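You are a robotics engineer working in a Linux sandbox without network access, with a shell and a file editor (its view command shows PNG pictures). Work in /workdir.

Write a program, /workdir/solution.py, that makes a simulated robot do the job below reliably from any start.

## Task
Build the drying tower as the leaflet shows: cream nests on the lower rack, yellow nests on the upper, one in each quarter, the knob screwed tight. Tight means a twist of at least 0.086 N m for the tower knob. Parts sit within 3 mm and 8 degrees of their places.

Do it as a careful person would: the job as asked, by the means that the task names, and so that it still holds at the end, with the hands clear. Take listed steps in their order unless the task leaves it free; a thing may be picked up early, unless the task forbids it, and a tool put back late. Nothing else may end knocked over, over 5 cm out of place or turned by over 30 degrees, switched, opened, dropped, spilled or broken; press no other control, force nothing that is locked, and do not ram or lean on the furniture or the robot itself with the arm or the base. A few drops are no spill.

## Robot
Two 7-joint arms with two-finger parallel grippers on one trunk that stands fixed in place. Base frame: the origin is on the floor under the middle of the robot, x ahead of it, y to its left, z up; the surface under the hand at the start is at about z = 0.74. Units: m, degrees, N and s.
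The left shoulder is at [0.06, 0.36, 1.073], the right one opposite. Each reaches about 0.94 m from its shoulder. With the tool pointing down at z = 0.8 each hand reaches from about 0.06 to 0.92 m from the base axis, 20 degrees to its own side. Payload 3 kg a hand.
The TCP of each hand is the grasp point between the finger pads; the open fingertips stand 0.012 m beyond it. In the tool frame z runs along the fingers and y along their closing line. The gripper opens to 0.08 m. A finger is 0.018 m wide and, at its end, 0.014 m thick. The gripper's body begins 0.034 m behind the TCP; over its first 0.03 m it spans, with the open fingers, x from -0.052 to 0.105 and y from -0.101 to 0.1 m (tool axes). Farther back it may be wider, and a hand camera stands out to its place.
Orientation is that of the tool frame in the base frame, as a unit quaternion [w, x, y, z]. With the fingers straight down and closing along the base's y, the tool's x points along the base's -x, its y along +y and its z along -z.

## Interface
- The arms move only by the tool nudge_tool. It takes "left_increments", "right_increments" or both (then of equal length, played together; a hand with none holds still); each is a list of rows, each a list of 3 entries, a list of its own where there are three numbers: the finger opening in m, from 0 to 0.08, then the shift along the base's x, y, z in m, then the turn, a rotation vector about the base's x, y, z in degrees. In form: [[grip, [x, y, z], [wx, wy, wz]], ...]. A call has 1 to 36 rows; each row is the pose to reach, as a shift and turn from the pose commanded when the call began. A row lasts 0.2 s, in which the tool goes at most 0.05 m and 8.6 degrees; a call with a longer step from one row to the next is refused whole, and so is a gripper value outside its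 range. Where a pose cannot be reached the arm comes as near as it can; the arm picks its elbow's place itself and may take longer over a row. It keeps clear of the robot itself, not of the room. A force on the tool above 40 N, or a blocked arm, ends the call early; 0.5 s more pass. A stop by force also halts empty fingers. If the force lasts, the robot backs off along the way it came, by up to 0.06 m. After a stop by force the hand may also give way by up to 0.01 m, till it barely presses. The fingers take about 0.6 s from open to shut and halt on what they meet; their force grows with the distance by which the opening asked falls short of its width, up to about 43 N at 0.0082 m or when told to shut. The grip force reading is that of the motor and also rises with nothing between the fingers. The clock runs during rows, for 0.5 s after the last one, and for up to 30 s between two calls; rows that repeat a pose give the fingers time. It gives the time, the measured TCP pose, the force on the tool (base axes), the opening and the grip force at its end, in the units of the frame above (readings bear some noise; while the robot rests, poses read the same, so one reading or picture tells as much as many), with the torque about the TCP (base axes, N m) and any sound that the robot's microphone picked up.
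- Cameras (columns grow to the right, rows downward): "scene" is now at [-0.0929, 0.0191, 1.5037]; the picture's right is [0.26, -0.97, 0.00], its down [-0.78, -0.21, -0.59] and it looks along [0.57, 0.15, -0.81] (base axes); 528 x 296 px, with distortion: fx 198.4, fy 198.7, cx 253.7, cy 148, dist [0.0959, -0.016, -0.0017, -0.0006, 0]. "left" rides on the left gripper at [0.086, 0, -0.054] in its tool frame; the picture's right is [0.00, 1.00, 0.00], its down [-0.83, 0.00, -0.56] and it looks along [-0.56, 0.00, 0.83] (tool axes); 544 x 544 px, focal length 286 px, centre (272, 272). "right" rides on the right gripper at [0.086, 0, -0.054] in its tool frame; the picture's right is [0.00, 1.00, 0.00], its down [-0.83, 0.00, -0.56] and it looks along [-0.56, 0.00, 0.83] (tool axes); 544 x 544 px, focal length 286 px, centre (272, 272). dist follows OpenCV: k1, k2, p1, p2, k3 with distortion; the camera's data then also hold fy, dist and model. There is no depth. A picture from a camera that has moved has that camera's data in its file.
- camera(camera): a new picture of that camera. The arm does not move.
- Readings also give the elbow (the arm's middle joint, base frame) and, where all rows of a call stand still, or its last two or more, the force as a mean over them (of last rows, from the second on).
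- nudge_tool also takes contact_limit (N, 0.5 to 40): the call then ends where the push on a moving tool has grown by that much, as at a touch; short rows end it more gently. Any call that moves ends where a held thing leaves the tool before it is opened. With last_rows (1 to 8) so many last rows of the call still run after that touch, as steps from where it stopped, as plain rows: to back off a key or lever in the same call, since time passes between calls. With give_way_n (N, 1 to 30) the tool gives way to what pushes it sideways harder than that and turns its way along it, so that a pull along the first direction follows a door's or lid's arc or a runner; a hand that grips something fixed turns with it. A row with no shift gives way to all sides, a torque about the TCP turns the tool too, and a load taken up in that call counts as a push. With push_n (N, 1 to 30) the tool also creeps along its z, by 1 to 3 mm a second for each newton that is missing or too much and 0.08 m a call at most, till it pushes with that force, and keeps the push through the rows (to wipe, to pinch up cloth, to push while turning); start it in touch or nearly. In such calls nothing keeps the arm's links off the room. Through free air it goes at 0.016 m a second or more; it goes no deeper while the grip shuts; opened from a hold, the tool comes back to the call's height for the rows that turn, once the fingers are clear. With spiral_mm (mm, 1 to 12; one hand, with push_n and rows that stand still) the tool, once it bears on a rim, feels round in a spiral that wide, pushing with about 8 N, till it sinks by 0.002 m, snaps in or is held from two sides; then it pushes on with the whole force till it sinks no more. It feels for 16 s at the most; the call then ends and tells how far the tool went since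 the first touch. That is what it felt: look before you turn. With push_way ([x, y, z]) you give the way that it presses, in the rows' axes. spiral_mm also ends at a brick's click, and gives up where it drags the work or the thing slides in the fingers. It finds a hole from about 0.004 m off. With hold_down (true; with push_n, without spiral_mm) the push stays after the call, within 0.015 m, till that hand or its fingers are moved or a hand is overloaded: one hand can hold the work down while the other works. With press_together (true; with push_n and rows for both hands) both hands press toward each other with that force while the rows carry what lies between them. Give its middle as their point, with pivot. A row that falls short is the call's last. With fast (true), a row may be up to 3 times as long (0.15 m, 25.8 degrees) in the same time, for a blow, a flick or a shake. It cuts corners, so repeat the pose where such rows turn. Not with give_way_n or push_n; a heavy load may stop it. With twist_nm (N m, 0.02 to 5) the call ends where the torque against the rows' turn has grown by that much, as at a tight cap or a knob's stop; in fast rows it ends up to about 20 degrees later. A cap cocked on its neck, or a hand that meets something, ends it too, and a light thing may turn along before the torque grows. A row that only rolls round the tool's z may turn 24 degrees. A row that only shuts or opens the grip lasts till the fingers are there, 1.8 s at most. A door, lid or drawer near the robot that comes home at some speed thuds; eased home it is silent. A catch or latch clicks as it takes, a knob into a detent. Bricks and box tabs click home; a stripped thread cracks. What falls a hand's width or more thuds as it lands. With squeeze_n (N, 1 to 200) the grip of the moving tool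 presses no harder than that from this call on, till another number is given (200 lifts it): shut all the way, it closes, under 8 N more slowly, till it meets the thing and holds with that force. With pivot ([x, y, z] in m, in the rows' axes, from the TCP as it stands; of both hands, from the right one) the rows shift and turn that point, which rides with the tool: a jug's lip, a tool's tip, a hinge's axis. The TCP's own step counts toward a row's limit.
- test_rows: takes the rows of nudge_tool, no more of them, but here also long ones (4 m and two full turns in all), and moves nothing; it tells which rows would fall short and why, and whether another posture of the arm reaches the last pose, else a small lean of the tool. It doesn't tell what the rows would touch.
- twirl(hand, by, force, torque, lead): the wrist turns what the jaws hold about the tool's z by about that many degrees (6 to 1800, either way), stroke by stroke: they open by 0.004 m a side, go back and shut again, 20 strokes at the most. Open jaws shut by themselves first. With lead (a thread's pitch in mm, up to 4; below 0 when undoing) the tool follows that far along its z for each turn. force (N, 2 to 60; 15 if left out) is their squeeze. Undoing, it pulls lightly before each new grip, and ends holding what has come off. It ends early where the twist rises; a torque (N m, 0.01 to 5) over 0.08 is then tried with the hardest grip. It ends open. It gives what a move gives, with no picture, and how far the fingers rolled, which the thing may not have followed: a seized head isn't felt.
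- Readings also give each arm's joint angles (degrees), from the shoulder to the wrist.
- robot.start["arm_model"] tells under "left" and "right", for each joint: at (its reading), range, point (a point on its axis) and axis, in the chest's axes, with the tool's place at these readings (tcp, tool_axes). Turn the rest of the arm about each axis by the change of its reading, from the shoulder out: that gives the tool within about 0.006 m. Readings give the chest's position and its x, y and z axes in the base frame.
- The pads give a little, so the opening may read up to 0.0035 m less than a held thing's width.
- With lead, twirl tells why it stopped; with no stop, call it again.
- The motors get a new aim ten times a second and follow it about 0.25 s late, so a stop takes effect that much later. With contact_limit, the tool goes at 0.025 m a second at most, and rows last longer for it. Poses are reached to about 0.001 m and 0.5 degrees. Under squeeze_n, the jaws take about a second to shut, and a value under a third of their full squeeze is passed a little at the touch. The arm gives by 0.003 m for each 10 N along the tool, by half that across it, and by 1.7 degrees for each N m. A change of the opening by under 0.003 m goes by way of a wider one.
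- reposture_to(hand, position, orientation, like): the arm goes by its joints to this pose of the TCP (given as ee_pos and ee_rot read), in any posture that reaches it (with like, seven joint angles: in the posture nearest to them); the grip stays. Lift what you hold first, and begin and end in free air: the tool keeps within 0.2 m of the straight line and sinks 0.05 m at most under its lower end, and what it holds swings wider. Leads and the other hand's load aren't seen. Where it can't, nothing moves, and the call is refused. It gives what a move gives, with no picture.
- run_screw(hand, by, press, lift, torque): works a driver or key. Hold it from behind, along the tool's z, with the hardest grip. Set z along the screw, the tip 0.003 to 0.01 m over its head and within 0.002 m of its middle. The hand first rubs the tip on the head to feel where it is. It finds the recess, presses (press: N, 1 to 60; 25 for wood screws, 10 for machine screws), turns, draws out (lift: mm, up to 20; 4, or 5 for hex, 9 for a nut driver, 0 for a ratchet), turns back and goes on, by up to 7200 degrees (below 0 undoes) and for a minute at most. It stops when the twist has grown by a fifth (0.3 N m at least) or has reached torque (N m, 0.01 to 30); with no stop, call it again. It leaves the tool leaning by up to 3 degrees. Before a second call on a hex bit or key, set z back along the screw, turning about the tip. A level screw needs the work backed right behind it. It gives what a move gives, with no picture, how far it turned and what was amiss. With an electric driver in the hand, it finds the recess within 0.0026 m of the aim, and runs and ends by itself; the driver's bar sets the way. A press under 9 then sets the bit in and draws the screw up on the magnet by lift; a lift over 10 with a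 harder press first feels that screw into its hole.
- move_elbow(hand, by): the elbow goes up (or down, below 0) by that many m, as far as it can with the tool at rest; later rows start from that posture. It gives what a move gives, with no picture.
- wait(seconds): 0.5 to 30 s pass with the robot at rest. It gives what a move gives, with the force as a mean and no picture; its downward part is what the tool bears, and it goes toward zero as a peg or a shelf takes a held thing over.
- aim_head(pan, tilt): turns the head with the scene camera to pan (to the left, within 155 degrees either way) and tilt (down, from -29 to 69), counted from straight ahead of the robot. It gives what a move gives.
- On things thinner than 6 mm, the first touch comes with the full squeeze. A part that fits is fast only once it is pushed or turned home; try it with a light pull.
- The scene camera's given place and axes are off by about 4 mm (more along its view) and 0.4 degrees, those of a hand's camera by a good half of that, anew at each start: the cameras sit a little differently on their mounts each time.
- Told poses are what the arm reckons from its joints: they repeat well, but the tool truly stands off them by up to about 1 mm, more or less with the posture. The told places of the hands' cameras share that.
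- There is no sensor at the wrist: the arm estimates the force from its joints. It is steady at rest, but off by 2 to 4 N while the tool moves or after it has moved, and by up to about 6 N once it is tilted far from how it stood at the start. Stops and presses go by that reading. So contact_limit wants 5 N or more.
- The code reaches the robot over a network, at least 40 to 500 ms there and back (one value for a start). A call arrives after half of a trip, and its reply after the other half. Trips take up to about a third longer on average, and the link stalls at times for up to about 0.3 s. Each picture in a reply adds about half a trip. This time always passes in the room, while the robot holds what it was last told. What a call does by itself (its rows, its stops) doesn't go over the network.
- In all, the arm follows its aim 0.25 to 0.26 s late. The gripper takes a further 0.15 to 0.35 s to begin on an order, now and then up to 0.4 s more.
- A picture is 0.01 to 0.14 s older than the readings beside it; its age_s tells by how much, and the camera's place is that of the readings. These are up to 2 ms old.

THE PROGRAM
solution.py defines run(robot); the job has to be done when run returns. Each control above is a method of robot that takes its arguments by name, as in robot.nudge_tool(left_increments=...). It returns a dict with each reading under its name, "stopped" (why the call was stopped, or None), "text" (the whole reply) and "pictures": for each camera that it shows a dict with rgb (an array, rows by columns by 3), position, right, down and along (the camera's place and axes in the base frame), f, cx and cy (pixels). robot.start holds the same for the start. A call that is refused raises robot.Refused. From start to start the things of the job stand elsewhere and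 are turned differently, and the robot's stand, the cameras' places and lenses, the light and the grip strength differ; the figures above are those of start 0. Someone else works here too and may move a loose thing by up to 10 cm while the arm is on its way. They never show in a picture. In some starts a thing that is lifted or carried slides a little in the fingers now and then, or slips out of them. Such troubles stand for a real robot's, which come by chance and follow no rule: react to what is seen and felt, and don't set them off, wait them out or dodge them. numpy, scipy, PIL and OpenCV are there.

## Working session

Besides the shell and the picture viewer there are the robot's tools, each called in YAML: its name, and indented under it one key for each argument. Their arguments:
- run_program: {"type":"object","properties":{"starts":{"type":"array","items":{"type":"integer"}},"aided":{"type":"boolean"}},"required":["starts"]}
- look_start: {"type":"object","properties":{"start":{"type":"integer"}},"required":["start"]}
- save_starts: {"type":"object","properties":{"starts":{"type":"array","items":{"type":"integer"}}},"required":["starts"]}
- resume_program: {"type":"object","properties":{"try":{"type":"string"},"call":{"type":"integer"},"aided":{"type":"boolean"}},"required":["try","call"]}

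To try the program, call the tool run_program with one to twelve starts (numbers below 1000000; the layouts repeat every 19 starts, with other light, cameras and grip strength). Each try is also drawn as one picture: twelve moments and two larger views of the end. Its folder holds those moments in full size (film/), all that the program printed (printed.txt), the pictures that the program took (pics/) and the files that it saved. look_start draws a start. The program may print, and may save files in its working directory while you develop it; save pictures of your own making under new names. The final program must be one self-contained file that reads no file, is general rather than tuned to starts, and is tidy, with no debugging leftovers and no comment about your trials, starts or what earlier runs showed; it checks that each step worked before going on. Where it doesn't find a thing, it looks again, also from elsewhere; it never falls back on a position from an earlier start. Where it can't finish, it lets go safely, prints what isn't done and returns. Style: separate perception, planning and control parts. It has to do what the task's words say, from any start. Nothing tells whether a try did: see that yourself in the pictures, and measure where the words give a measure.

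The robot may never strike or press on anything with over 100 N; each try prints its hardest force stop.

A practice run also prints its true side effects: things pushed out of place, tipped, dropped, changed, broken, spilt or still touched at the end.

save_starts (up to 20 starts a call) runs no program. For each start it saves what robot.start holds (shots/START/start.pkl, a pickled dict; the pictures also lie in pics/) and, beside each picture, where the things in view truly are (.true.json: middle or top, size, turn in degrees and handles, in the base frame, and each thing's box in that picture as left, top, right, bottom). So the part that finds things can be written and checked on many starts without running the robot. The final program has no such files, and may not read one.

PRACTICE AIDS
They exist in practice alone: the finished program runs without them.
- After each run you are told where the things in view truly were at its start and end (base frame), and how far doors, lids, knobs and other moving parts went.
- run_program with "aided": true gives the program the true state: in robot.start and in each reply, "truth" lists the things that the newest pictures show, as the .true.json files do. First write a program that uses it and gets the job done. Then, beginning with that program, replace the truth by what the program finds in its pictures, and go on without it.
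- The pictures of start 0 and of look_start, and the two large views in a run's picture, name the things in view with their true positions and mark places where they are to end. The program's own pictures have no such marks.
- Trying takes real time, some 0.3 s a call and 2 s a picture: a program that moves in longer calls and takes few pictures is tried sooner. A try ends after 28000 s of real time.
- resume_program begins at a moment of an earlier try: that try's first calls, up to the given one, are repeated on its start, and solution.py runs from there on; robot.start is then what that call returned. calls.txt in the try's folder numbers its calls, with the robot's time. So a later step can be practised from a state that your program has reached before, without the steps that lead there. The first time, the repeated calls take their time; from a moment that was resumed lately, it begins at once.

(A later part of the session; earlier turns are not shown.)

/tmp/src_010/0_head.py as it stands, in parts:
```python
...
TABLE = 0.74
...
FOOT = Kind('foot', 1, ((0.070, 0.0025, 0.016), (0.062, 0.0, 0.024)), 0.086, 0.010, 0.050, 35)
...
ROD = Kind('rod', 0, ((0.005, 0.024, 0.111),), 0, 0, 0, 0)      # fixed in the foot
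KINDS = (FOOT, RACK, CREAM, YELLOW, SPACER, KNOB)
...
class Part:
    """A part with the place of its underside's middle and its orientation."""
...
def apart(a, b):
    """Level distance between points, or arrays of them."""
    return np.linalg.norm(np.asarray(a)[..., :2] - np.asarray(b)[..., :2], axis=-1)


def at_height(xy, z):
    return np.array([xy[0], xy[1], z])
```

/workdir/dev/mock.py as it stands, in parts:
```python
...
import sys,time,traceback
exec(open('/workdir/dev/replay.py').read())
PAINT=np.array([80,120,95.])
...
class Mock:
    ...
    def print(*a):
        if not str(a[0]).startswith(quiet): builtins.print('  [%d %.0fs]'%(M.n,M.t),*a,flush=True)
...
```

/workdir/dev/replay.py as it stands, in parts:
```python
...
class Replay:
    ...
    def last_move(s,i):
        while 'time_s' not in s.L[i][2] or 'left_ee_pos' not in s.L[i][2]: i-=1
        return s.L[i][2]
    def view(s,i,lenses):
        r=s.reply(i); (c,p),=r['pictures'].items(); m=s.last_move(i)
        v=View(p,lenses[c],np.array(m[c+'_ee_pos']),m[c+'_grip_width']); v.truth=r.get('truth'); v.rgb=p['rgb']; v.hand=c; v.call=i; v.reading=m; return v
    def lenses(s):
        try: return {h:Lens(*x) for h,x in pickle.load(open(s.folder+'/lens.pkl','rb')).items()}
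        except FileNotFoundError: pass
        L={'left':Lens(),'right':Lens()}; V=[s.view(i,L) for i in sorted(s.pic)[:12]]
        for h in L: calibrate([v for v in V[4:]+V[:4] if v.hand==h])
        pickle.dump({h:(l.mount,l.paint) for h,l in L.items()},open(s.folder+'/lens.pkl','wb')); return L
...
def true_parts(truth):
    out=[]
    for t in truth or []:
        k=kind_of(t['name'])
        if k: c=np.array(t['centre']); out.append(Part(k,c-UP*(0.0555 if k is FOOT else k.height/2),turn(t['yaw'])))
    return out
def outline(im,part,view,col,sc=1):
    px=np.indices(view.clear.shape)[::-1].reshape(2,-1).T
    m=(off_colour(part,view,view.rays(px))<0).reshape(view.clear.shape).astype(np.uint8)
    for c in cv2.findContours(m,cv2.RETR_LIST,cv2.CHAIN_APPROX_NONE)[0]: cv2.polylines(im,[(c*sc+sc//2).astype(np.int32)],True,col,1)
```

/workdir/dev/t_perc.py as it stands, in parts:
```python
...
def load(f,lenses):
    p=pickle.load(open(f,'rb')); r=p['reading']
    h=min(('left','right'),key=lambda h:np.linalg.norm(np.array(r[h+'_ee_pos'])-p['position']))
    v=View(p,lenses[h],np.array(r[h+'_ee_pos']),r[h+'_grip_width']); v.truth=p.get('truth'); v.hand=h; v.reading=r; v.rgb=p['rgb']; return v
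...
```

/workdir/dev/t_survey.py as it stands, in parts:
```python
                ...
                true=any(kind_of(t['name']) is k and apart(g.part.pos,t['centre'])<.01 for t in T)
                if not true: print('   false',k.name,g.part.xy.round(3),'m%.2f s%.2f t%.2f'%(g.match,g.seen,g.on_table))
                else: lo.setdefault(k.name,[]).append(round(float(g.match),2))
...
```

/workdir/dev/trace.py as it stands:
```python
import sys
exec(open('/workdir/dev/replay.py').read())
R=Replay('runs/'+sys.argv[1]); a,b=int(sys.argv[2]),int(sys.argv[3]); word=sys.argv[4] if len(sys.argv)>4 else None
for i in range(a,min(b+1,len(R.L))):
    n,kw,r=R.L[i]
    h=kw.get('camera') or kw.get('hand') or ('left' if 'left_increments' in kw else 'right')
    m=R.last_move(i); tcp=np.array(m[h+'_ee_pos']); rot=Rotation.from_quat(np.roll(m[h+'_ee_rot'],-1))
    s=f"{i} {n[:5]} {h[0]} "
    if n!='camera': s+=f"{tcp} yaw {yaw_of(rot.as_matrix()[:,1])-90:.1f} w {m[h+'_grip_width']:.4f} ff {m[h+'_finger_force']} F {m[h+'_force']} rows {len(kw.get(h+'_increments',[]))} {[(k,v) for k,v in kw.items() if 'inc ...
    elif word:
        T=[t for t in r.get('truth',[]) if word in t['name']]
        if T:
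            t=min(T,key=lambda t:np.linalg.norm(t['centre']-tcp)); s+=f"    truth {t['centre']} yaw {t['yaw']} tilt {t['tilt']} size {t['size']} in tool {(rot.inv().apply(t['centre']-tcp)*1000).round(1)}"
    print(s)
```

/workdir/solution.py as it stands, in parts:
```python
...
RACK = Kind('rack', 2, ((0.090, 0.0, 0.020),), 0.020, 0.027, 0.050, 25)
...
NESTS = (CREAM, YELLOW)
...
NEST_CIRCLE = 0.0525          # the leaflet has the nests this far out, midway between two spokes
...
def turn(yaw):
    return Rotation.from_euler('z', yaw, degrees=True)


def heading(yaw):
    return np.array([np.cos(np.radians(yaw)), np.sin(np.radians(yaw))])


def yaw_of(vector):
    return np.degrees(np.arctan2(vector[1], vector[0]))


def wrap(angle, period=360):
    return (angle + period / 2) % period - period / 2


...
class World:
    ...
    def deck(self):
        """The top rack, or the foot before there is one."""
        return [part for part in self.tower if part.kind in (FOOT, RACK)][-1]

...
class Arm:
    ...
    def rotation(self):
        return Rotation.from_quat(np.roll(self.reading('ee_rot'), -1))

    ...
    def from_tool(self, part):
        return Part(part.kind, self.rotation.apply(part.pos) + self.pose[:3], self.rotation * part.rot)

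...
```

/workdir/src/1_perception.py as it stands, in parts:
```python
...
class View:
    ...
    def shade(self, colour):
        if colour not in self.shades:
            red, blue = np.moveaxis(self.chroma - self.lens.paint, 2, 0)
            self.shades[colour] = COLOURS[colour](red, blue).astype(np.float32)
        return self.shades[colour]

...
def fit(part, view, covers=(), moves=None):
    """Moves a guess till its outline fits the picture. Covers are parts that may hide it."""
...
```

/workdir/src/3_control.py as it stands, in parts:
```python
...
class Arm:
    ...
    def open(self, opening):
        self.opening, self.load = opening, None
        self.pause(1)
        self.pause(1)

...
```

```bash
cd /workdir && cat > dev/show.py <<'E'
"""show.py OUT word run:call ... : picture, shade of the kind, and fitted outline from the true place."""
import sys
exec(open('/workdir/dev/replay.py').read())
KN={k.name.split()[0]:k for k in KINDS}
rows=[]
for a in sys.argv[2:]:
    f,c,w=a.split(':'); c=int(c); kind=KN[w]; R=Replay('/workdir/runs/'+f); L=R.lenses(); c=max(j for j in R.pic if j<=c); v=R.view(c,L); T=true_parts(v.truth)
    if not [t for t in T if t.kind is kind]: print(a,'no truth'); t=None
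    else: t=min((t for t in T if t.kind is kind),key=lambda t:np.linalg.norm(t.pos-v.tcp))
    im=v.rgb[...,::-1].copy(); sh=np.repeat((v.shade(kind)*255).astype(np.uint8)[...,None],3,2); txt=f'{a[4:]} {v.hand}'
    if t:
        rod=[Part(ROD,at_height(q.pos,TABLE)) for q in T if q.kind is FOOT and apart(q.pos,t.pos)>.01]
        s=fit(t,v,rod); outline(sh,s.part,v,(0,0,255)); txt+=' m%.2f s%.2f'%(s.match,s.seen)
        print(a,v.hand,v.tcp,'true',t.pos.round(3),'err',((s.part.pos-t.pos)*1000).round(1),'m%.2f s%.2f'%(s.match,s.seen),'paint',v.lens.paint.round(2))
    cv2.putText(im,txt,(3,18),0,.6,(0,255,255),2); rows.append(np.vstack([im,sh]))
im=np.hstack(rows); k=min(1,1800/im.shape[1]); cv2.imwrite(sys.argv[1],cv2.resize(im,None,fx=k,fy=k,interpolation=cv2.INTER_AREA))
E
python3 dev/show.py /tmp/a.png 012_start2:77:cream 012_start6:185:cream 012_start12:136:cream 012_start13:98:cream 012_start17:198:cream
```

```text
012_start2:77:cream right [ 0.6867 -0.0231  0.8383] true [ 0.688 -0.022  0.768] err [-1.1  0.3  0. ] m0.95 s0.21 paint [-0.16 -0.24]
012_start6:185:cream left [0.6413 0.0153 0.7905] true [0.64  0.016 0.768] err [ 5.  -7.7  0. ] m0.55 s0.91 paint [-0.2  -0.27]
012_start12:136:cream left [0.5316 0.0285 0.8388] true [0.533 0.027 0.768] err [-1.8 -0.3  0. ] m0.99 s0.26 paint [-0.21 -0.14]
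012_start13:98:cream left [ 0.382  -0.0495  0.8062] true [ 0.38 -0.05  0.74] err [ 0.4 -0.3  0. ] m0.71 s1.00 paint [-0.16 -0.29]
012_start17:198:cream right [ 0.7065 -0.0444  0.8392] true [ 0.708 -0.044  0.768] err [-1.1 -0.9  0. ] m0.99 s0.23 paint [-0.2  -0.19]
```

View /tmp/a.png

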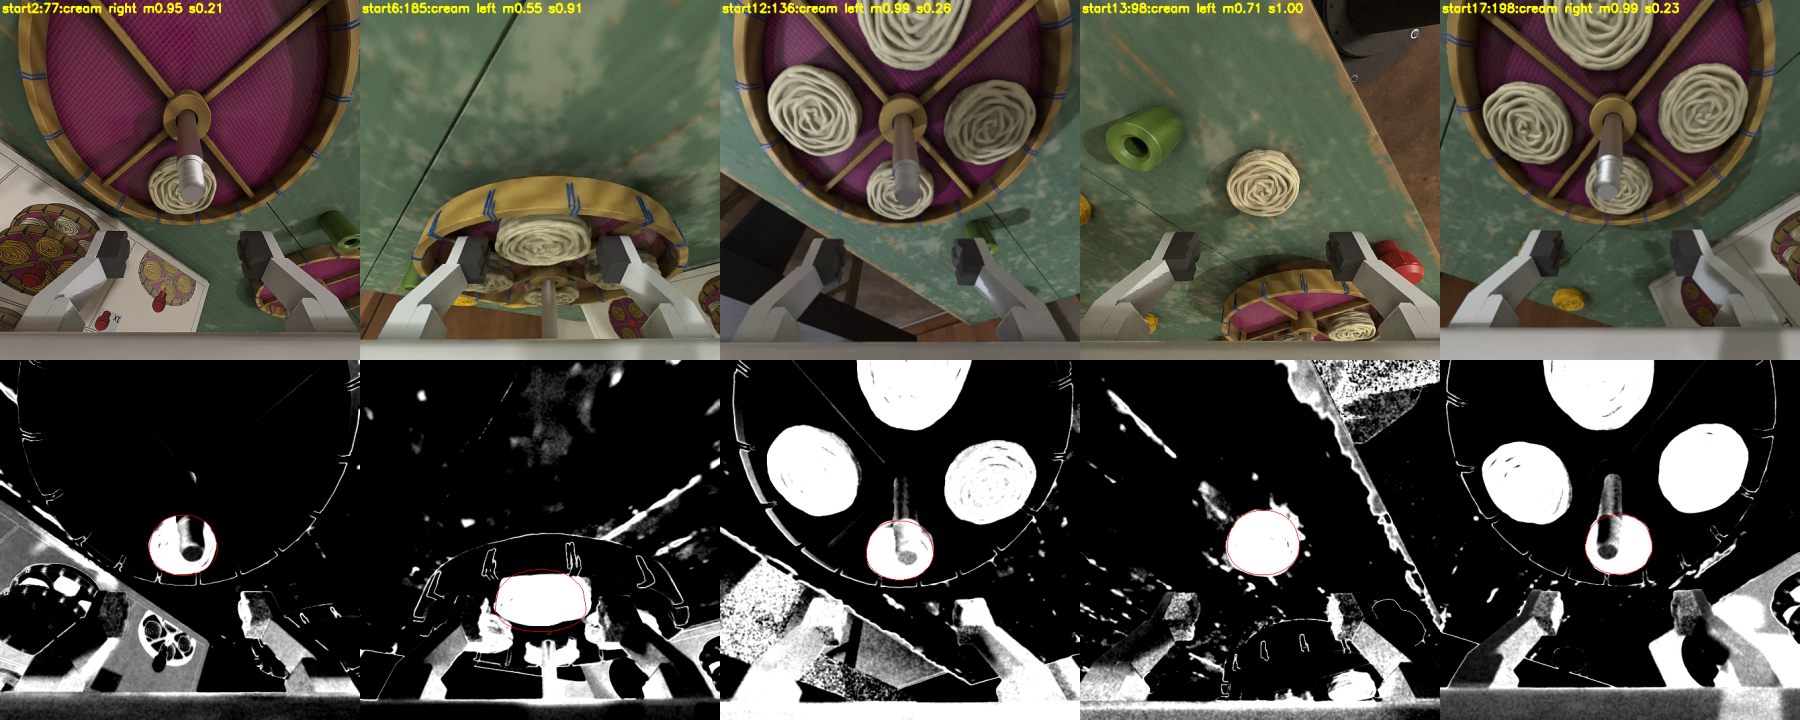

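```bash
cd /workdir && python3 dev/show.py /tmp/a.png 012_start1:342:knob 012_start3:326:knob 012_start3:177:spacer 012_start9:55:rack 012_start17:53:foot; python3 dev/trace.py 012_start9 35 56 foot; python3 dev/t_nest.py $(cd runs; ls -d 012_*)
```

```text
012_start1:342:knob right [0.4739 0.1236 0.9163] true [0.474 0.123 0.838] err [-1.5  1.7  0. ] m0.76 s1.00 paint [-0.12 -0.26]
012_start3:326:knob left [ 0.5637 -0.0492  0.9111] true [ 0.563 -0.05   0.838] err [-0.3 -0.4  0. ] m0.73 s1.00 paint [-0.16 -0.27]
012_start3:177:spacer right [ 0.5666 -0.0511  0.8907] true [ 0.567 -0.05   0.784] err [-1.1 -0.   0. ] m0.74 s1.00 paint [-0.1  -0.32]
012_start9:55:rack left [0.4949 0.0955 0.8906] true [0.495 0.095 0.768] err [1.  0.8 0. ] m0.91 s1.00 paint [-0.14 -0.3 ]
012_start17:53:foot left [0.7258 0.0184 0.8763] true [ 0.673 -0.007  0.74 ] err [-0.   1.2  0. ] m0.97 s1.00 paint [-0.2  -0.19]
35 nudge l [0.5501 0.4572 1.0598] yaw -163.8 w 0.0502 ff 0.1 F [-3.4, 0.2, 1.6] rows 13 [] 
36 repos l [0.481  0.0903 1.0601] yaw -45.0 w 0.0502 ff 0.1 F [-1.9, 0.1, 0.2] rows 0 [('hand', 'left'), ('position', [0.48122345774683134, 0.09061032194272295, 1.06]), ('orientation', [0.0, 0.38268343236509034, 0.9238795325112865, 0.0]), ('like', [32.60058292895344, 0.0, 0.0, 130.0, 0.0, 55.0, -12.399417071046628])] 
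37 nudge l [0.5477 0.0488 0.8808] yaw -45.2 w 0.0502 ff 0.1 F [-3.5, -2.2, 3.4] rows 11 [] 
38 camer l     truth [0.495, 0.095, 0.796] yaw -96.0 tilt 0 size [0.14, 0.14, 0.111] in tool [69.8 -4.6 84.9]
39 nudge l [0.6522 0.2843 0.8102] yaw -45.5 w 0.0502 ff 0.0 F [-3.5, -0.5, 1.6] rows 13 [] 
40 camer l     truth [0.495, 0.095, 0.796] yaw -96.0 tilt 0 size [0.14, 0.14, 0.111] in tool [ -25.  -244.7   14.8]
41 nudge l [0.652  0.2848 0.7946] yaw -46.1 w 0.0502 ff 0.1 F [-0.4, 0.5, 2.2] rows 4 [] 
42 nudge l [0.6511 0.2854 0.7601] yaw -45.9 w 0.0502 ff 0.1 F [-1.8, -2.0, 2.1] rows 7 [('contact_limit', 6)] 
43 camer l     truth [0.495, 0.095, 0.796] yaw -96.0 tilt 0 size [0.14, 0.14, 0.111] in tool [ -28.1 -244.7  -35.4]
44 nudge l [0.651  0.2851 0.7603] yaw -46.0 w 0.0270 ff 22.4 F [-3.5, -0.8, 2.4] rows 1 [('squeeze_n', 25)] 
45 nudge l [0.6511 0.2851 0.7603] yaw -46.0 w 0.0270 ff 21.9 F [-2.2, 0.9, 2.8] rows 2 [] 
46 nudge l [0.6507 0.2851 0.8103] yaw -46.1 w 0.0270 ff 22.3 F [-1.4, -0.1, 0.1] rows 6 [] 
47 nudge l [0.4952 0.0959 0.8914] yaw -44.9 w 0.0270 ff 22.1 F [-2.3, 0.0, 2.5] rows 14 [] 
48 camer l     truth [0.495, 0.095, 0.796] yaw -96.0 tilt 0 size [0.14, 0.14, 0.111] in tool [-1.3 -0.2 95.4]
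49 nudge l [0.4955 0.0953 0.8763] yaw -44.9 w 0.0270 ff 22.0 F [-2.2, 1.2, -0.1] rows 4 [] 
50 nudge l [0.4955 0.0957 0.822 ] yaw -44.9 w 0.0270 ff 21.9 F [-1.4, 0.8, 2.3] rows 11 [('contact_limit', 5)] 
51 camer l     truth [0.495, 0.095, 0.796] yaw -96.0 tilt 0 size [0.14, 0.14, 0.111] in tool [-0.2 -0.9 26. ]
52 nudge l [0.4954 0.0959 0.8222] yaw -44.9 w 0.0498 ff 0.0 F [-1.2, 0.5, 2.3] rows 1 [] 
53 nudge l [0.4954 0.0959 0.8221] yaw -44.9 w 0.0498 ff 0.1 F [-1.4, 0.6, 3.0] rows 1 [] 
54 nudge l [0.4949 0.0955 0.8906] yaw -44.9 w 0.0498 ff 0.1 F [-0.4, 0.6, 1.3] rows 7 [] 
55 camer l     truth [0.495, 0.095, 0.796] yaw -96.0 tilt 0 size [0.14, 0.14, 0.111] in tool [-1.6 -0.2 94.6]
56 nudge l [0.3803 0.4403 1.06  ] yaw 0.0 w 0.0498 ff 0.1 F [-2.0, -0.4, 2.6] rows 19 [] 
232
true  mean [ 0.39 -0.08] sd [1.1  0.95] max 3.01
error mean [ 0.23 -0.05] sd [0.57 0.8 ] max 2.06
yellow along view, across [-0.2  -0.06] [0.45 0.64]
cream along view, across [ 0.25 -0.07] [0.74 0.6 ]
[2.7 2.7 2.7 2.7 2.7 2.7 2.7 2.7 3.  3. ]
```

View /tmp/a.png

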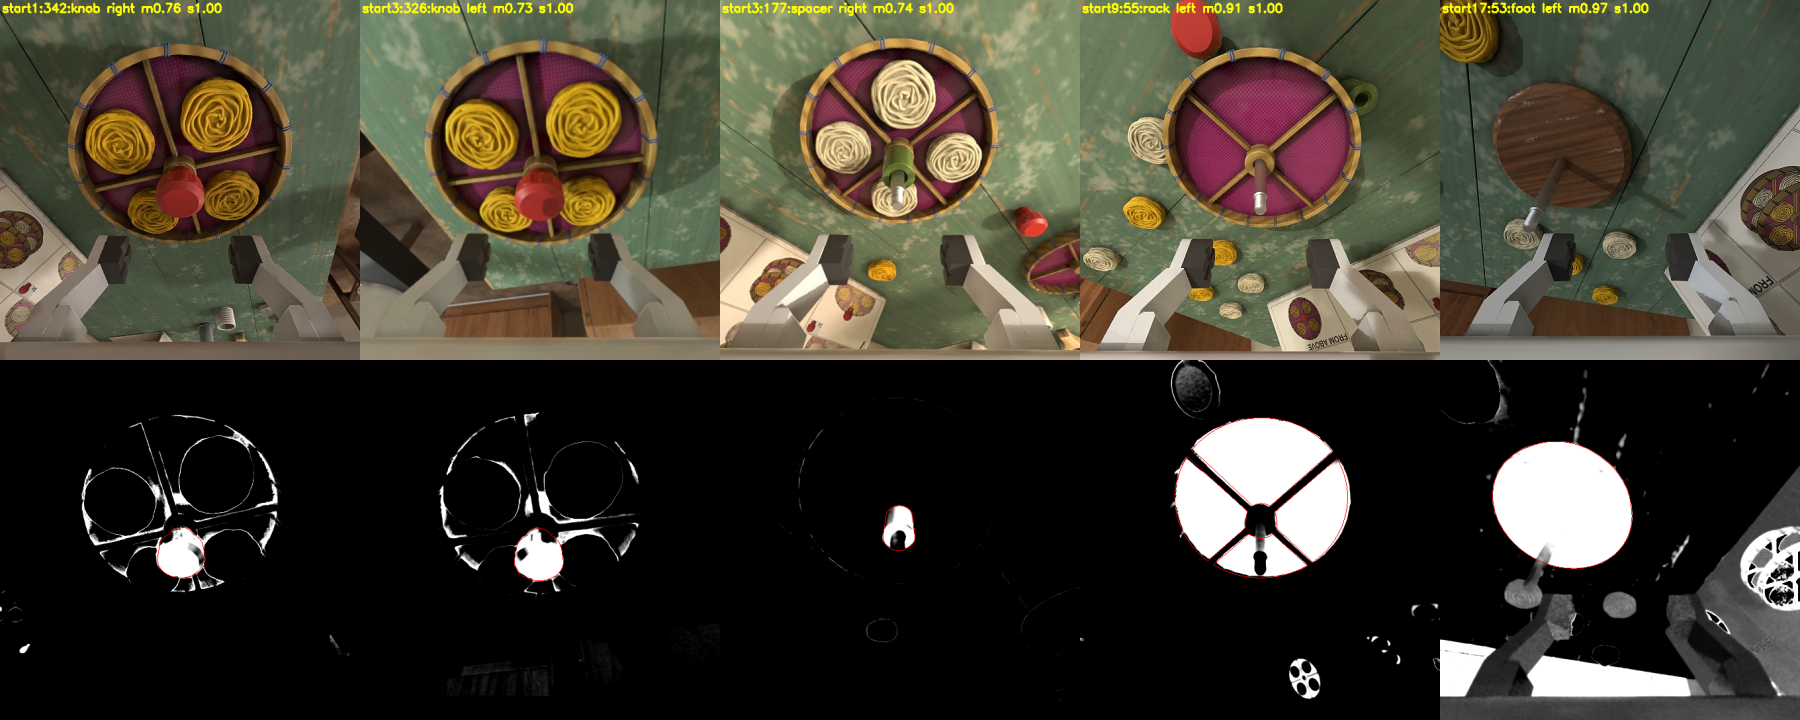

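```bash
cd /workdir && cp -r src /tmp/src_012 && cat > dev/t_budget.py <<'E'
"""Error budget of laying nests, by replaying runs with their own source."""
import sys,re
exec(open('/workdir/dev/replay.py').read())
np.set_printoptions(legacy='1.25',suppress=True,linewidth=200)
rows=[]
for f in sys.argv[2:]:
    R=Replay('/workdir/runs/'+f); G={}; exec(open(f'/workdir/runs/{f}/solution.py').read().split('# ---------------- development')[0],G); G['print']=lambda *a:None
    B=G['Builder']; oldo=G['Arm'].open; oldl=B.lay_nest; oldi=B.inspect_nest; S={}
    def lay(self,arm,yaw): S.clear(); S['b']=self; S['arm']=arm; return oldl(self,arm,yaw)
    def op(self,o):
        if S.get('arm') is self and self.load is not None:
            w=S['b'].world; held=self.from_tool(self.load); c=max(j for j in R.pic if j<=R.i); m=R.last_move(c); h=self.hand
            T=true_parts(R.L[c][2]['truth']); tcp=np.array(m[h+'_ee_pos']); rot=Rotation.from_quat(np.roll(m[h+'_ee_rot'],-1))
            n=min((t for t in T if t.kind in NESTS),key=lambda t:np.linalg.norm(t.pos-tcp)); d=max((t for t in T if t.kind is RACK),key=lambda t:t.pos[2])
            yaw=yaw_of(held.xy-w.deck.xy); tgt=G['seat'](w,held.kind,yaw); a=yaw+wrap(d.yaw+45-yaw,90); loc=lambda v:turn(-a).apply(at_height(v,0))[:2]*1000
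            S.update(arm=None,loc=loc,a=a,inhand=loc(self.rotation.apply(rot.inv().apply(n.pos-tcp)-self.load.pos)),tower=loc(tgt.xy-d.xy-NEST_CIRCLE*heading(a)),reach=loc(held.xy-tgt.xy),held=held,kind=n.kind,hand=h)
        return oldo(self,o)
    def ins(self,nest,hands):
        i0=R.i; oldi(self,nest,hands)
        if 'loc' in S:
            c=min(j for j in R.pic if j>i0); T=true_parts(R.L[c][2]['truth']); d=max((t for t in T if t.kind is RACK),key=lambda t:t.pos[2])
            n=min((t for t in T if t.kind is S['kind']),key=lambda t:np.linalg.norm(t.pos-nest.pos)); tr=S['loc'](n.xy-d.xy-NEST_CIRCLE*heading(S['a']))
            me=S['loc'](nest.pos-G['seat'](self.world,nest.kind,S['a']).pos)
            rows.append((f,S['hand'],R.i,np.r_[S['inhand'],S['tower'],S['reach'],tr,me,nest in self.world.tower])); S.clear()
    B.lay_nest,G['Arm'].open,B.inspect_nest=lay,op,ins
    try: G['run'](R)
    except End: pass
pickle.dump(rows,open(sys.argv[1],'wb'))
E
export OMP_NUM_THREADS=1 OPENBLAS_NUM_THREADS=1; (timeout 560 python3 dev/t_budget.py /tmp/b1.pkl 012_start1 012_start3 012_start7 012_start11 012_start12 >/tmp/o1 2>&1 &) ; timeout 560 python3 dev/t_budget.py /tmp/b2.pkl 012_start13 012_start16 012_start18 012_start17 012_start6; sleep 20; cat /tmp/o1; python3 - <<'E'
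import pickle,numpy as np
np.set_printoptions(legacy='1.25',suppress=True,linewidth=200)
r=pickle.load(open('/tmp/b1.pkl','rb'))+pickle.load(open('/tmp/b2.pkl','rb'))
print('inhand, tower, reach, true, measured, ok')
for x in r: print(x[0][4:],x[1][0],x[2],x[3].round(1))
A=np.array([x[3] for x in r]); print(len(A)); print(A.mean(0).round(2)); print(A.std(0).round(2))
rel=A[:,6:8]-A[:,0:2]-A[:,2:4]-A[:,4:6]; print('release',rel.mean(0),rel.std(0)); e=A[:,8:10]-A[:,6:8]; print('meas',e.mean(0),e.std(0)); print('inhand+tower',(A[:,:2]+A[:,2:4]).std(0))
E
```

```text
inhand, tower, reach, true, measured, ok
start1 r 93 [-0.4 -0.   1.6  1.1  0.5 -0.5  0.5  0.7  1.2  0.2  1. ]
start1 l 115 [-0.8 -0.2 -0.3 -0.4 -0.   0.2 -0.9  0.7 -0.7  0.4  1. ]
start1 l 137 [-0.4  0.1  0.9 -0.2  0.1  0.1 -0.2  0.   1.2 -0.8  1. ]
start1 l 159 [-0.2 -0.3 -0.6  0.7 -0.   0.1 -0.9  0.7 -0.2  0.9  1. ]
start1 r 257 [-0.8  0.   1.8  0.8  1.1 -0.   2.7  1.4  1.8  0.2  1. ]
start1 r 276 [ 0.5 -0.6 -0.6  1.8  0.2  0.1 -0.2  1.4  0.4  0.7  1. ]
start1 l 296 [-0.   0.7 -0.4 -0.4  0.1  0.1 -0.2  0.   0.7 -0.1  1. ]
start1 l 317 [ 0.   0.4  1.  -0.   0.4  0.1  1.2  0.   1.2  0.3  1. ]
start3 r 79 [ 0.7 -0.2  0.2  0.7 -0.1 -0.3  0.5  0.7  1.9  0.4  1. ]
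start3 r 96 [ 1.1  0.1 -1.1 -0.2  0.  -1.1  0.5 -0.7  0.4 -0.3  1. ]
start3 r 115 [ 0.2  0.3 -0.5 -0.9  0.4 -0.4 -0.2 -1.4 -0.4 -1.6  1. ]
start3 r 135 [ 0.7 -0.2  1.1 -0.2 -0.1  0.7  1.2  0.   2.1 -0.9  0. ]
start3 l 156 [-0.9 -0.5  0.1  0.7 -0.2  0.2 -0.9  0.7  0.1 -0.4  1. ]
start3 r 224 [ 0.6 -0.1 -0.8 -0.5 -0.1 -0.2  0.5 -2.1  1.3 -1.6  0. ]
start3 r 242 [ 0.2  0.3 -0.8 -0.4  0.2  0.1 -0.2 -0.   0.2  0.6  1. ]
start3 r 262 [-0.1  0.3 -0.3  0.1 -0.  -0.7  0.5 -0.7  0.7 -1.2  1. ]
start3 r 281 [-0.   0.6  0.4 -1.5 -0.1  0.4 -0.2 -1.4 -0.7 -1.1  1. ]
start3 l 305 [ 0.1 -0.  -0.1  1.1  0.4  0.1  0.5  0.7  1.2  0.5  1. ]
start7 r 93 [-1.6  0.6  0.5 -1.2 -0.3  0.3 -0.9 -0.7 -1.  -0.1  1. ]
start7 r 115 [ 0.2 -0.1 -0.6 -0.7  0.4 -0.   0.5 -0.7  1.6 -0.2  1. ]
start7 r 134 [-1.7  0.   0.6  0.1  0.3 -0.1 -0.2  0.  -0.3 -0.3  1. ]
start7 l 157 [ 0.2  0.2  0.3 -0.7  0.7  0.1  0.5 -0.7  0.5 -0.4  1. ]
start7 l 220 [ 0.4  0.3 -0.8 -0.7  0.   0.3  1.2  1.4  1.9  1.5  0. ]
start7 l 239 [ 0.   0.1 -0.5 -0.5 -0.2 -0.3 -0.9 -0.7 -0.6  0.6  1. ]
start7 r 264 [-1.6  0.1  1.2 -1.2  0.1  0.4  0.5 -0.7  0.3 -1.2  1. ]
start7 r 284 [ 1.6  0.4 -0.5 -1.6 -0.1 -0.2  1.2 -1.4  0.8 -1.   1. ]
start7 r 303 [-0.6 -0.6  0.8  1.2 -0.1  0.1  0.5  0.7  0.5  0.6  1. ]
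start11 r 75 [-1.6 -0.8  1.2  0.1 -0.3  0.1 -1.6 -0.9 -1.1  0.7  1. ]
start11 r 96 [-0.9  0.1  0.3 -1.9 -0.5 -0.2 -0.9 -1.6 -0.4 -0.6  1. ]
start11 r 115 [ 0.6 -0.5 -0.1  1.   0.1  0.  -0.2  0.5 -0.4  1.2  1. ]
start11 l 139 [-0.4  0.7  0.  -0.2  0.4  0.4  0.5 -0.2  0.8 -0.6  1. ]
start11 r 238 [-1.9 -0.9  1.7  0.4 -0.3  0.4 -0.1  1.9 -0.7  1.9  0. ]
start11 r 259 [-1.4 -0.9  1.6  0.2 -0.2  0.1 -0.2 -0.9 -0.9 -0.5  1. ]
start11 l 281 [-0.2 -0.8 -0.2  0.9 -0.   0.  -0.9  1.2 -0.8  0.8  1. ]
start11 r 305 [-1.   0.3  0.5 -2.  -0.1 -0.6 -0.2 -2.3  0.3 -1.6  1. ]
start11 r 323 [ 0.4  0.5 -1.5 -1.   0.  -0.3 -0.9 -0.2 -0.5  1.3  1. ]
start12 r 72 [ 0.1 -0.7 -0.2  0.3  0.2 -0.4 -0.9 -0.7 -0.2 -0.5  1. ]
start12 r 92 [-0.2  0.6 -0.2  1.   0.3 -0.3 -0.9  0.7 -0.4 -0.3  1. ]
start12 r 111 [-0.4 -0.9 -0.  -0.2  0.2 -0.4 -0.2  1.4  0.  -1.2  1. ]
start12 r 130 [1.5 1.6 0.  0.2 0.2 0.1 2.  1.6 2.7 0.4 0. ]
start13 r 75 [-0.4  0.   0.  -0.7  0.2 -0.2 -0.2  0.   0.8  1.   1. ]
start13 r 92 [-1.6 -0.4  0.2 -0.6  0.   0.1 -1.6 -1.4 -0.5 -0.5  1. ]
start13 l 192 [-0.5  0.7 -0.2  0.   0.6 -0.   0.5  0.7  0.1  0.2  1. ]
start13 r 214 [-0.8  1.2 -0.1 -0.  -0.3 -0.  -0.9  0.7  0.3 -0.5  1. ]
start13 r 363 [ 0.1 -0.1 -0.4 -1.6 -0.7 -0.3 -0.2 -1.4  0.2 -1.6  1. ]
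start13 r 384 [-0.6 -1.2  1.1 -0.8 -0.2  0.1 -0.2 -1.4  0.1 -1.2  1. ]
start13 r 404 [ 1.3  1.1 -1.1  0.2 -0.8 -0.1 -0.9  0.7 -0.4  1.6  1. ]
start13 r 423 [ 0.1 -0.3  0.   1.1  0.3  0.3 -0.2  1.4 -0.2  1.1  1. ]
start16 r 75 [-1.4  0.3  1.6  1.3 -0.  -0.   0.5  2.1  0.3  1.7  1. ]
start16 r 96 [-0.7 -0.2  1.6 -0.8  0.1 -0.2  0.5 -0.7  0.6 -1.4  1. ]
start16 r 116 [ 2.1 -0.6 -1.2  0.7  0.1 -0.1  0.5  0.7  0.7  0.1  1. ]
start16 r 137 [-1.   0.3 -0.3 -1.5 -0.2 -0.1 -1.6 -1.4 -2.2 -1.9  0. ]
start16 l 159 [-0.2  0.1 -0.7 -0.6  0.5  0.1  0.5 -0.7  0.9 -0.4  1. ]
start16 r 238 [-0.9 -0.4  1.1  1.2 -0.6 -0.3 -0.2  1.4  0.1  0.9  1. ]
start16 r 257 [-1.1 -0.2  0.8 -1.2 -0.5  0.1 -0.9 -0.7 -0.5 -0.7  1. ]
start16 r 275 [-0.8 -0.1 -0.6  1.1  0.3  0.1 -0.2  1.4 -0.8  0.8  1. ]
start16 r 296 [ 1.4 -0.2 -0.3 -0.8 -0.3  0.2  0.5 -0.7  1.6  0.1  1. ]
start18 r 95 [ 0.6  0.5 -1.4 -0.3 -0.2 -0.  -0.9 -0.7  0.5  0.6  1. ]
start18 r 116 [-0.5  0.2  0.9 -1.4  0.7  0.3  1.2 -1.4  1.1  0.1  1. ]
start18 l 136 [-0.5 -0.5  0.9  0.3  0.3  0.2  0.5  0.7 -0.3  0.1  1. ]
start18 l 155 [-0.3 -0.2  0.   1.1 -0.2  0.3 -0.9  0.7  0.4 -0.5  1. ]
start18 r 278 [ 0.7 -0.3  0.4 -0.4 -0.1 -0.5  0.5 -0.7  1.2 -0.9  1. ]
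start18 l 301 [-0.3 -0.2  0.3  0.1  0.8 -0.3  1.2 -0.   1.1  0.2  1. ]
start18 r 325 [ 1.8  0.6 -0.2 -0.3  0.7 -0.3  1.9 -0.7  1.5 -0.7  1. ]
start18 r 348 [-0.6  0.1 -0.3  0.1 -0.4 -0.2 -0.9 -0.7 -0.1  1.1  1. ]
start17 l 109 [ 0.5  0.  -0.3 -1.  -0.4  0.1  0.5 -0.7  1.3 -1.1  1. ]
start17 r 132 [ 0.5 -0.1 -1.1  0.5 -0.6  0.1 -0.9  0.7 -1.6  1.5  0. ]
start17 l 152 [ 0.5 -0.   0.9  0.3  0.  -0.2  1.9 -0.7  1.  -0.   1. ]
start17 r 176 [-0.   0.6  1.   0.6 -0.1 -0.1  1.2  0.   1.   1.2  1. ]
start17 r 196 [-1.1 -0.  -0.6 -1.5  0.8 -0.3 -1.6 -1.4 -1.3 -1.9  0. ]
start6 l 107 [ 0.9 -0.1 -0.1  0.2  0.3 -0.1  1.2 -0.   1.2 -1.   1. ]
start6 r 127 [ 0.5  0.2 -0.7  0.4 -0.8  0.6 -0.9  0.7 -0.7 -0.7  1. ]
start6 l 149 [-0.3 -0.2  0.6  0.5 -0.2 -0.3 -0.2  0.   0.3  0.2  1. ]
start6 r 177 [ 1.5  0.7  0.9 -0.3  0.3  0.1  2.7  0.   3.6 -0.3  0. ]
74
[-0.12  0.02  0.12 -0.11  0.04 -0.04  0.09 -0.07  0.35 -0.08  0.88]
[0.87 0.5  0.8  0.86 0.38 0.29 0.96 1.01 0.99 0.93 0.33]
release [0.05756871 0.06788698] [0.52593536 0.67601896]
meas [ 0.26103249 -0.01136932] [0.57760595 0.81105634]
inhand+tower [0.82263582 0.87225626]
```

```bash
cd /workdir && cat > dev/t_rod.py <<'E'
"""At each meeting with the rod: true offset of the held part from the rod, depth, forces."""
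import sys,re
exec(open('/workdir/dev/replay.py').read())
np.set_printoptions(legacy='1.25',suppress=True,linewidth=200)
for f in sys.argv[1:]:
    R=Replay('/workdir/runs/'+f)
    for m in re.finditer(r'\[(\d+) \d+s\] The (\w+) went ([-\d.]+)',open(f'/workdir/runs/{f}/log.txt').read()):
        i=int(m[1]); c=max(j for j in R.pic if j<=i); h=R.L[c][1]['camera']; a=R.last_move(c); T=true_parts(R.L[c][2].get('truth'))
        pose=lambda r:(np.array(r[h+'_ee_pos']),Rotation.from_quat(np.roll(r[h+'_ee_rot'],-1)))
        p0,r0=pose(a); K={k.name:k for k in KINDS}[m[2]]
        try:
            n=min((t for t in T if t.kind is K),key=lambda t:np.linalg.norm(t.pos-p0)); ft=[t for t in T if t.kind is FOOT] or [t for t in T if t.kind is RACK and t.pos[2]>.76 and t is not n]
            k=max(j for j in range(c,i+1) if R.L[j][0]=='nudge_tool' and 'contact_limit' not in R.L[j][1] and not any('contact_limit' in R.L[q][1] for q in range(c,j))); p1,r1=pose(R.L[k][2])
            off=p1+r1.apply(r0.inv().apply(n.pos-p0))-ft[0].pos
            print(f[4:],h[0],i,m[2],m[3],'off(tool)',(r1.inv().apply(at_height(off,0))[:2]*1000).round(1),'base',(off[:2]*1000).round(1),'inhand',(r0.inv().apply(n.pos-p0)*1000).round(1),'F',R.L[i][2][h+'_force'],'tilt',n.tilt)
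        except (ValueError,IndexError): print(f,i,'?')
E
python3 dev/t_rod.py $(cd runs; ls -d 010_* 012_*); python3 dev/trace.py 012_start13 220 229 bamboo;  python3 dev/trace.py 012_start13 432 446 knob; python3 - <<'E'
import pickle
L=pickle.load(open('/workdir/runs/012_start13/calls.pkl','rb'))
for i in (439,440,441): print([l for l in L[i][2]['text'].splitlines() if not l.startswith(('left_','right_','chest','head'))])
E
```

```text
start0 l 85 rack 49.6 off(tool) [ 0.6 -1.3] base [-1.4 -0.5] inhand [ 1.1  1.5 20. ] F [0.5, 1.1, -2.0] tilt 0.0
start0 l 193 spacer 64.6 off(tool) [ 3.7 -0.1] base [-1.9  3.2] inhand [-0.6 -0.4 32.5] F [1.0, 0.9, -1.0] tilt 0.0
start0 l 214 rack 32.9 off(tool) [1.7 0.3] base [-0.9  1.4] inhand [ 0.3 -0.3 20.9] F [-0.2, 0.5, 0.1] tilt 0.0
start0 l 333 knob 7.1 off(tool) [ 0.9 -1. ] base [-1.   0.9] inhand [-0.6 -0.  24.8] F [2.9, 0.5, 0.9] tilt 0.0
start1 l 81 rack 52.8 off(tool) [-0.4 -0.3] base [ 0.1 -0.5] inhand [-0.2  0.1 23.6] F [2.5, 0.9, -0.9] tilt 0.0
start10 l 85 rack 49.1 off(tool) [-0.2  0.4] base [0.4 0.2] inhand [ 0.6  0.4 20.6] F [-0.2, -0.5, -0.5] tilt 0.0
start10 l 184 spacer 16.8 off(tool) [-0.3  0.7] base [0.8 0.1] inhand [ 0.1  0.7 33.6] F [0.3, 0.7, 1.2] tilt 0.0
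start10 l 204 rack 17.4 off(tool) [-0.1  1.2] base [0.9 0.8] inhand [ 0.5  0.7 20.3] F [0.3, -0.3, 0.3] tilt 0.0
start14 l 68 rack 48.8 off(tool) [-0.6  0.6] base [ 0.8 -0. ] inhand [-1.6 -0.2 19.6] F [-1.9, -0.5, -1.5] tilt 0.0
start14 l 170 spacer 3.1 off(tool) [2.1 0.1] base [-1.7  1.6] inhand [-1.1 -0.4 33.5] F [-0.6, 0.3, 0.7] tilt 0.0
start15 l 88 rack 48.3 off(tool) [ 0.2 -0.1] base [-0.3  0.1] inhand [-0.6 -0.6 20.1] F [-1.0, 0.2, -0.4] tilt 0.0
start15 r 192 spacer 17.3 off(tool) [ 1.1 -0.4] base [ 0.2 -1.2] inhand [ 1.5 -0.3 33. ] F [-1.3, -1.2, -0.4] tilt 0.0
start15 l 311 rack 33.0 off(tool) [-0.6  0.8] base [1.  0.1] inhand [ 0.   0.7 20.4] F [-1.7, 0.0, -0.1] tilt 0.0
start8 l 71 rack 48.9 off(tool) [0.1 1.1] base [0.7 0.8] inhand [ 0.   0.6 19.9] F [-0.5, -0.8, -0.8] tilt 0.0
start8 r 172 spacer 35.1 off(tool) [1.  0.2] base [-0.9 -0.5] inhand [ 1.2  0.4 32.8] F [-1.0, 0.7, -1.2] tilt 8.537736462515939e-07
start8 l 243 rack 33.0 off(tool) [-1.   0.3] base [ 0.9 -0.5] inhand [-1.4 -0.2 20.1] F [0.2, -0.4, 0.7] tilt 0.0
start1 l 67 rack 49.4 off(tool) [1.  0.6] base [-0.3  1.1] inhand [ 0.4  0.8 20.7] F [0.8, 0.4, -0.9] tilt 0.0
start1 r 174 spacer 38.9 off(tool) [-1.4  2.2] base [-1.5  2. ] inhand [ 0.5  0.1 32.7] F [0.9, -2.4, -1.6] tilt 0.0
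start1 l 229 rack 32.9 off(tool) [-1.5  0.3] base [ 1.3 -0.8] inhand [-0.4  0.5 20.2] F [2.0, 1.0, -1.0] tilt 0.0
start1 r 335 knob 5.9 off(tool) [-0.5 -0.5] base [0.5 0.5] inhand [-0.  -0.4 26.5] F [0.7, 2.6, -0.4] tilt 0.0
start11 l 50 rack 49.6 off(tool) [-0.1  0.3] base [0.3 0.2] inhand [-1.4 -0.4 20.6] F [0.8, -0.9, 2.7] tilt 0.0
start11 l 151 spacer 62.1 off(tool) [-0.   0.5] base [0.4 0.2] inhand [-0.7  0.  32.4] F [1.5, 0.6, 1.1] tilt 0.0
start11 l 210 rack 33.3 off(tool) [-0.1  1.1] base [0.8 0.7] inhand [-0.5 -0.2 20.2] F [0.9, -0.2, 3.5] tilt 0.0
start11 r 338 knob 2.0 off(tool) [ 0.4 -0.3] base [ 0.  -0.5] inhand [ 1.8 -0.8 25.5] F [-1.9, -3.3, 1.0] tilt 8.537736462515939e-07
start12 l 48 rack 49.1 off(tool) [-0.1 -1.3] base [-0.9 -1. ] inhand [ 0.1 -0.5 20.4] F [-0.9, -0.7, -0.5] tilt 0.0
start13 l 48 rack 49.3 off(tool) [0.6 0.6] base [0.  0.9] inhand [ 1.2  0.1 19.9] F [-0.1, 0.0, -0.7] tilt 0.0
start13 r 227 spacer 2.0 off(tool) [ 0.9 -1.5] base [ 1.5 -0.9] inhand [ 0.9 -0.5 33. ] F [2.1, -0.6, 1.4] tilt 8.537736462515939e-07
start13 l 300 spacer 16.2 off(tool) [-0.4  0.8] base [ 0.8 -0.2] inhand [ 0.3  0.1 32.8] F [-0.9, 1.1, 0.9] tilt 0.0
start13 l 335 rack 17.2 off(tool) [-1.4  0.3] base [ 1.2 -0.8] inhand [-0.9  0.3 19.9] F [-1.3, 0.3, -0.3] tilt 0.0
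start13 r 438 knob 1.7 off(tool) [ 0.7 -0.8] base [ 0.8 -0.7] inhand [ 1.  -0.1 25.2] F [1.8, 0.7, -0.8] tilt 8.537736462515939e-07
start16 l 48 rack 49.2 off(tool) [0.4 0.4] base [-0.   0.6] inhand [-0.2 -0.6 20.2] F [-0.2, 0.0, 1.0] tilt 0.0
start16 l 171 spacer 61.5 off(tool) [-0.7 -0.1] base [ 0.1 -0.6] inhand [-0.9 -0.6 33.2] F [-0.2, 0.6, -0.7] tilt 8.537736462515939e-07
start16 l 211 rack 33.2 off(tool) [-0.1  0. ] base [ 0.1 -0.1] inhand [-0.  -0.8 19.7] F [0.8, 1.1, 1.1] tilt 0.0
start16 r 311 knob 1.9 off(tool) [-0.5  0.4] base [0.4 0.5] inhand [ 0.4 -0.4 26.5] F [-1.0, -0.9, 0.7] tilt 0.0
start17 l 82 rack 48.4 off(tool) [0.6 0.4] base [-0.2  0.7] inhand [ 0.2 -0.8 19.6] F [0.2, 0.1, -0.2] tilt 0.0
start18 l 69 rack 47.8 off(tool) [-0.2 -0.3] base [-0.1 -0.4] inhand [-0.   0.  19.9] F [1.7, -0.1, 1.8] tilt 0.0
start18 r 171 spacer 16.8 off(tool) [-0.4 -0.4] base [0.5 0.3] inhand [-0.3  0.6 33.6] F [-1.1, 1.2, 0.2] tilt 0.0
start18 l 253 rack 17.7 off(tool) [-0.3  1. ] base [0.9 0.5] inhand [ 1.   0.2 20. ] F [0.5, 0.1, -1.1] tilt 0.0
start18 l 364 knob 1.7 off(tool) [-1.4 -0.4] base [ 0.1 -1.5] inhand [ 0.8 -0.8 26.7] F [3.3, -0.7, 0.4] tilt 8.537736462515939e-07
start2 l 50 rack 48.3 off(tool) [-0.6  0.2] base [ 0.6 -0.3] inhand [ 0.2  0.7 20.6] F [-1.5, -0.5, 1.3] tilt 0.0
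start3 l 50 rack 49.8 off(tool) [-0.3  0.4] base [0.5 0. ] inhand [-0.2 -0.8 20.2] F [1.9, 1.6, -1.1] tilt 0.0
start3 r 173 spacer 62.5 off(tool) [0.2 1.2] base [-1.   0.6] inhand [-0.4  0.1 33. ] F [1.5, 0.1, 1.5] tilt 8.537736462515939e-07
start3 l 194 rack 32.8 off(tool) [1.4 0.4] base [-0.7  1.2] inhand [ 1.7 -0.6 20.5] F [1.0, 0.9, -0.3] tilt 0.0
start3 l 319 knob 5.3 off(tool) [0.1 0.6] base [0.6 0.2] inhand [ 0.4 -1.  25.8] F [0.4, 0.6, -0.4] tilt 0.0
start6 l 83 rack 49.2 off(tool) [ 0.1 -0.6] base [-0.5 -0.3] inhand [ 0.3 -0.5 20.9] F [-0.7, -0.5, 1.8] tilt 0.0
start7 l 66 rack 48.2 off(tool) [0.5 1.2] base [0.5 1.2] inhand [ 1.  -0.  19.5] F [0.1, -1.1, -0.4] tilt 0.0
start7 r 175 spacer 16.5 off(tool) [-0.2 -0.7] base [ 0.7 -0.1] inhand [-0.5  0.2 33.7] F [0.1, 1.8, 0.8] tilt 0.0
start7 l 196 rack 33.5 off(tool) [0.7 0.7] base [0. 1.] inhand [-0.1  0.3 20. ] F [0.1, -0.1, -0.4] tilt 0.0
start7 r 316 knob 0.5 off(tool) [ 0.1 -2.7] base [ 2.5 -1. ] inhand [ 0.7 -0.5 26.7] F [-2.3, 0.3, 1.1] tilt 0.0
start9 l 50 rack 49.3 off(tool) [-1.4  0.7] base [ 1.5 -0.5] inhand [-1.4  0.  20.4] F [-1.4, 0.8, 2.3] tilt 0.0
220 nudge r [ 0.4044 -0.1222  0.7729] yaw 89.7 w 0.0256 ff 14.4 F [1.3, 0.7, 1.3] rows 1 [('squeeze_n', 15)] 
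221 nudge r [ 0.4044 -0.1222  0.7729] yaw 89.7 w 0.0256 ff 14.9 F [1.4, 0.7, 1.3] rows 2 [] 
222 nudge r [ 0.4044 -0.1224  0.8227] yaw 89.7 w 0.0256 ff 14.6 F [1.4, 0.5, 0.3] rows 6 [] 
223 nudge r [0.4544 0.1109 0.904 ] yaw -269.8 w 0.0248 ff 13.7 F [1.7, -0.1, 1.1] rows 13 [] 
224 camer r     truth [0.455, 0.11, 0.888] yaw 73.0 tilt 1 size [0.026, 0.026, 0.034] in tool [ 0.9 -0.6 16. ]
225 nudge r [0.4559 0.11   0.8891] yaw -269.8 w 0.0248 ff 13.7 F [0.7, -0.1, 0.4] rows 4 [] 
226 nudge r [0.4558 0.1104 0.8818] yaw -269.8 w 0.0248 ff 13.0 F [1.9, -0.3, 1.3] rows 14 [('contact_limit', 5)] stopped in row 4 (right hand): the force on the tool changed
227 nudge r [0.4558 0.1106 0.8819] yaw -269.8 w 0.0248 ff 12.7 F [2.1, -0.6, 1.4] rows 3 [] 
228 nudge r [0.4557 0.1106 0.904 ] yaw -269.9 w 0.0248 ff 13.3 F [1.4, -0.7, -0.4] rows 4 [] 
229 nudge r [ 0.4054 -0.1259  0.8225] yaw 80.0 w 0.0248 ff 13.2 F [1.8, -0.1, -0.4] rows 14 [] 
432 nudge r [0.4559 0.11   0.8962] yaw 89.8 w 0.0331 ff 15.1 F [1.6, 0.0, 1.2] rows 13 [] 
433 camer r     truth [0.456, 0.109, 0.888] yaw 7.0 tilt 0 size [0.034, 0.034, 0.034] in tool [ 1.  -0.1  8.2]
434 nudge r [0.4547 0.1106 0.8814] yaw -269.7 w 0.0331 ff 15.7 F [2.1, 0.2, 0.6] rows 3 [] 
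435 nudge r [0.4546 0.1105 0.8814] yaw 89.8 w 0.0331 ff 15.8 F [1.5, 0.1, 0.8] rows 3 [] 
436 nudge r [0.4557 0.1104 0.8813] yaw -269.9 w 0.0331 ff 15.4 F [1.3, 0.3, 0.9] rows 3 [] 
437 nudge r [0.4552 0.1106 0.8713] yaw -269.8 w 0.0331 ff 15.3 F [2.9, 0.3, -8.5] rows 3 [('contact_limit', 5)] stopped in row 3 (right hand): the force on the tool changed
438 nudge r [0.4554 0.1113 0.8746] yaw -269.8 w 0.0331 ff 14.9 F [1.8, 0.7, -0.8] rows 3 [] 
439 twirl r [0.4549 0.1091 0.8718] yaw -81.0 w 0.0511 ff 0.0 F [1.5, 0.9, 0.7] rows 0 [('hand', 'right'), ('by', 1080), ('force', 15), ('torque', 0.14), ('lead', 1.25)] 
440 twirl r [0.455  0.1084 0.8697] yaw -81.4 w 0.0511 ff 0.1 F [1.2, 1.0, 0.5] rows 0 [('hand', 'right'), ('by', 1080), ('force', 15), ('torque', 0.14), ('lead', 1.25)] 
441 twirl r [0.4552 0.1087 0.8684] yaw 84.8 w 0.0511 ff 0.1 F [0.1, -0.9, -0.3] rows 0 [('hand', 'right'), ('by', 1080), ('force', 15), ('torque', 0.14), ('lead', 1.25)] the twist at the wrist rose to the torque asked for
442 nudge r [0.4552 0.1087 0.8684] yaw 84.8 w 0.0540 ff 0.1 F [0.2, -0.9, -0.1] rows 1 [] 
443 nudge r [0.4552 0.1087 0.8684] yaw 84.8 w 0.0540 ff 0.0 F [0.1, -0.8, -0.2] rows 1 [] 
444 nudge r [0.4554 0.1084 0.9185] yaw 84.7 w 0.0540 ff 0.1 F [0.9, 0.5, -0.5] rows 6 [] 
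445 camer r     truth [0.456, 0.108, 0.855] yaw -177.0 tilt 0 size [0.034, 0.034, 0.034] in tool [ 0.7 -0.8 63.5]
446 nudge r [ 0.3789 -0.44    1.0598] yaw 0.3 w 0.0540 ff 0.1 F [1.4, -0.6, 1.3] rows 20 [] 
['time_s: 978.5', 'fingers rolled: 1070.0', 'strokes: 7']
['time_s: 1042.7', 'fingers rolled: 900.0', 'strokes: 6']
['time_s: 1089.9', 'fingers rolled: 364.0', 'strokes: 5', 'stopped: the twist at the wrist rose to the torque asked for']
```

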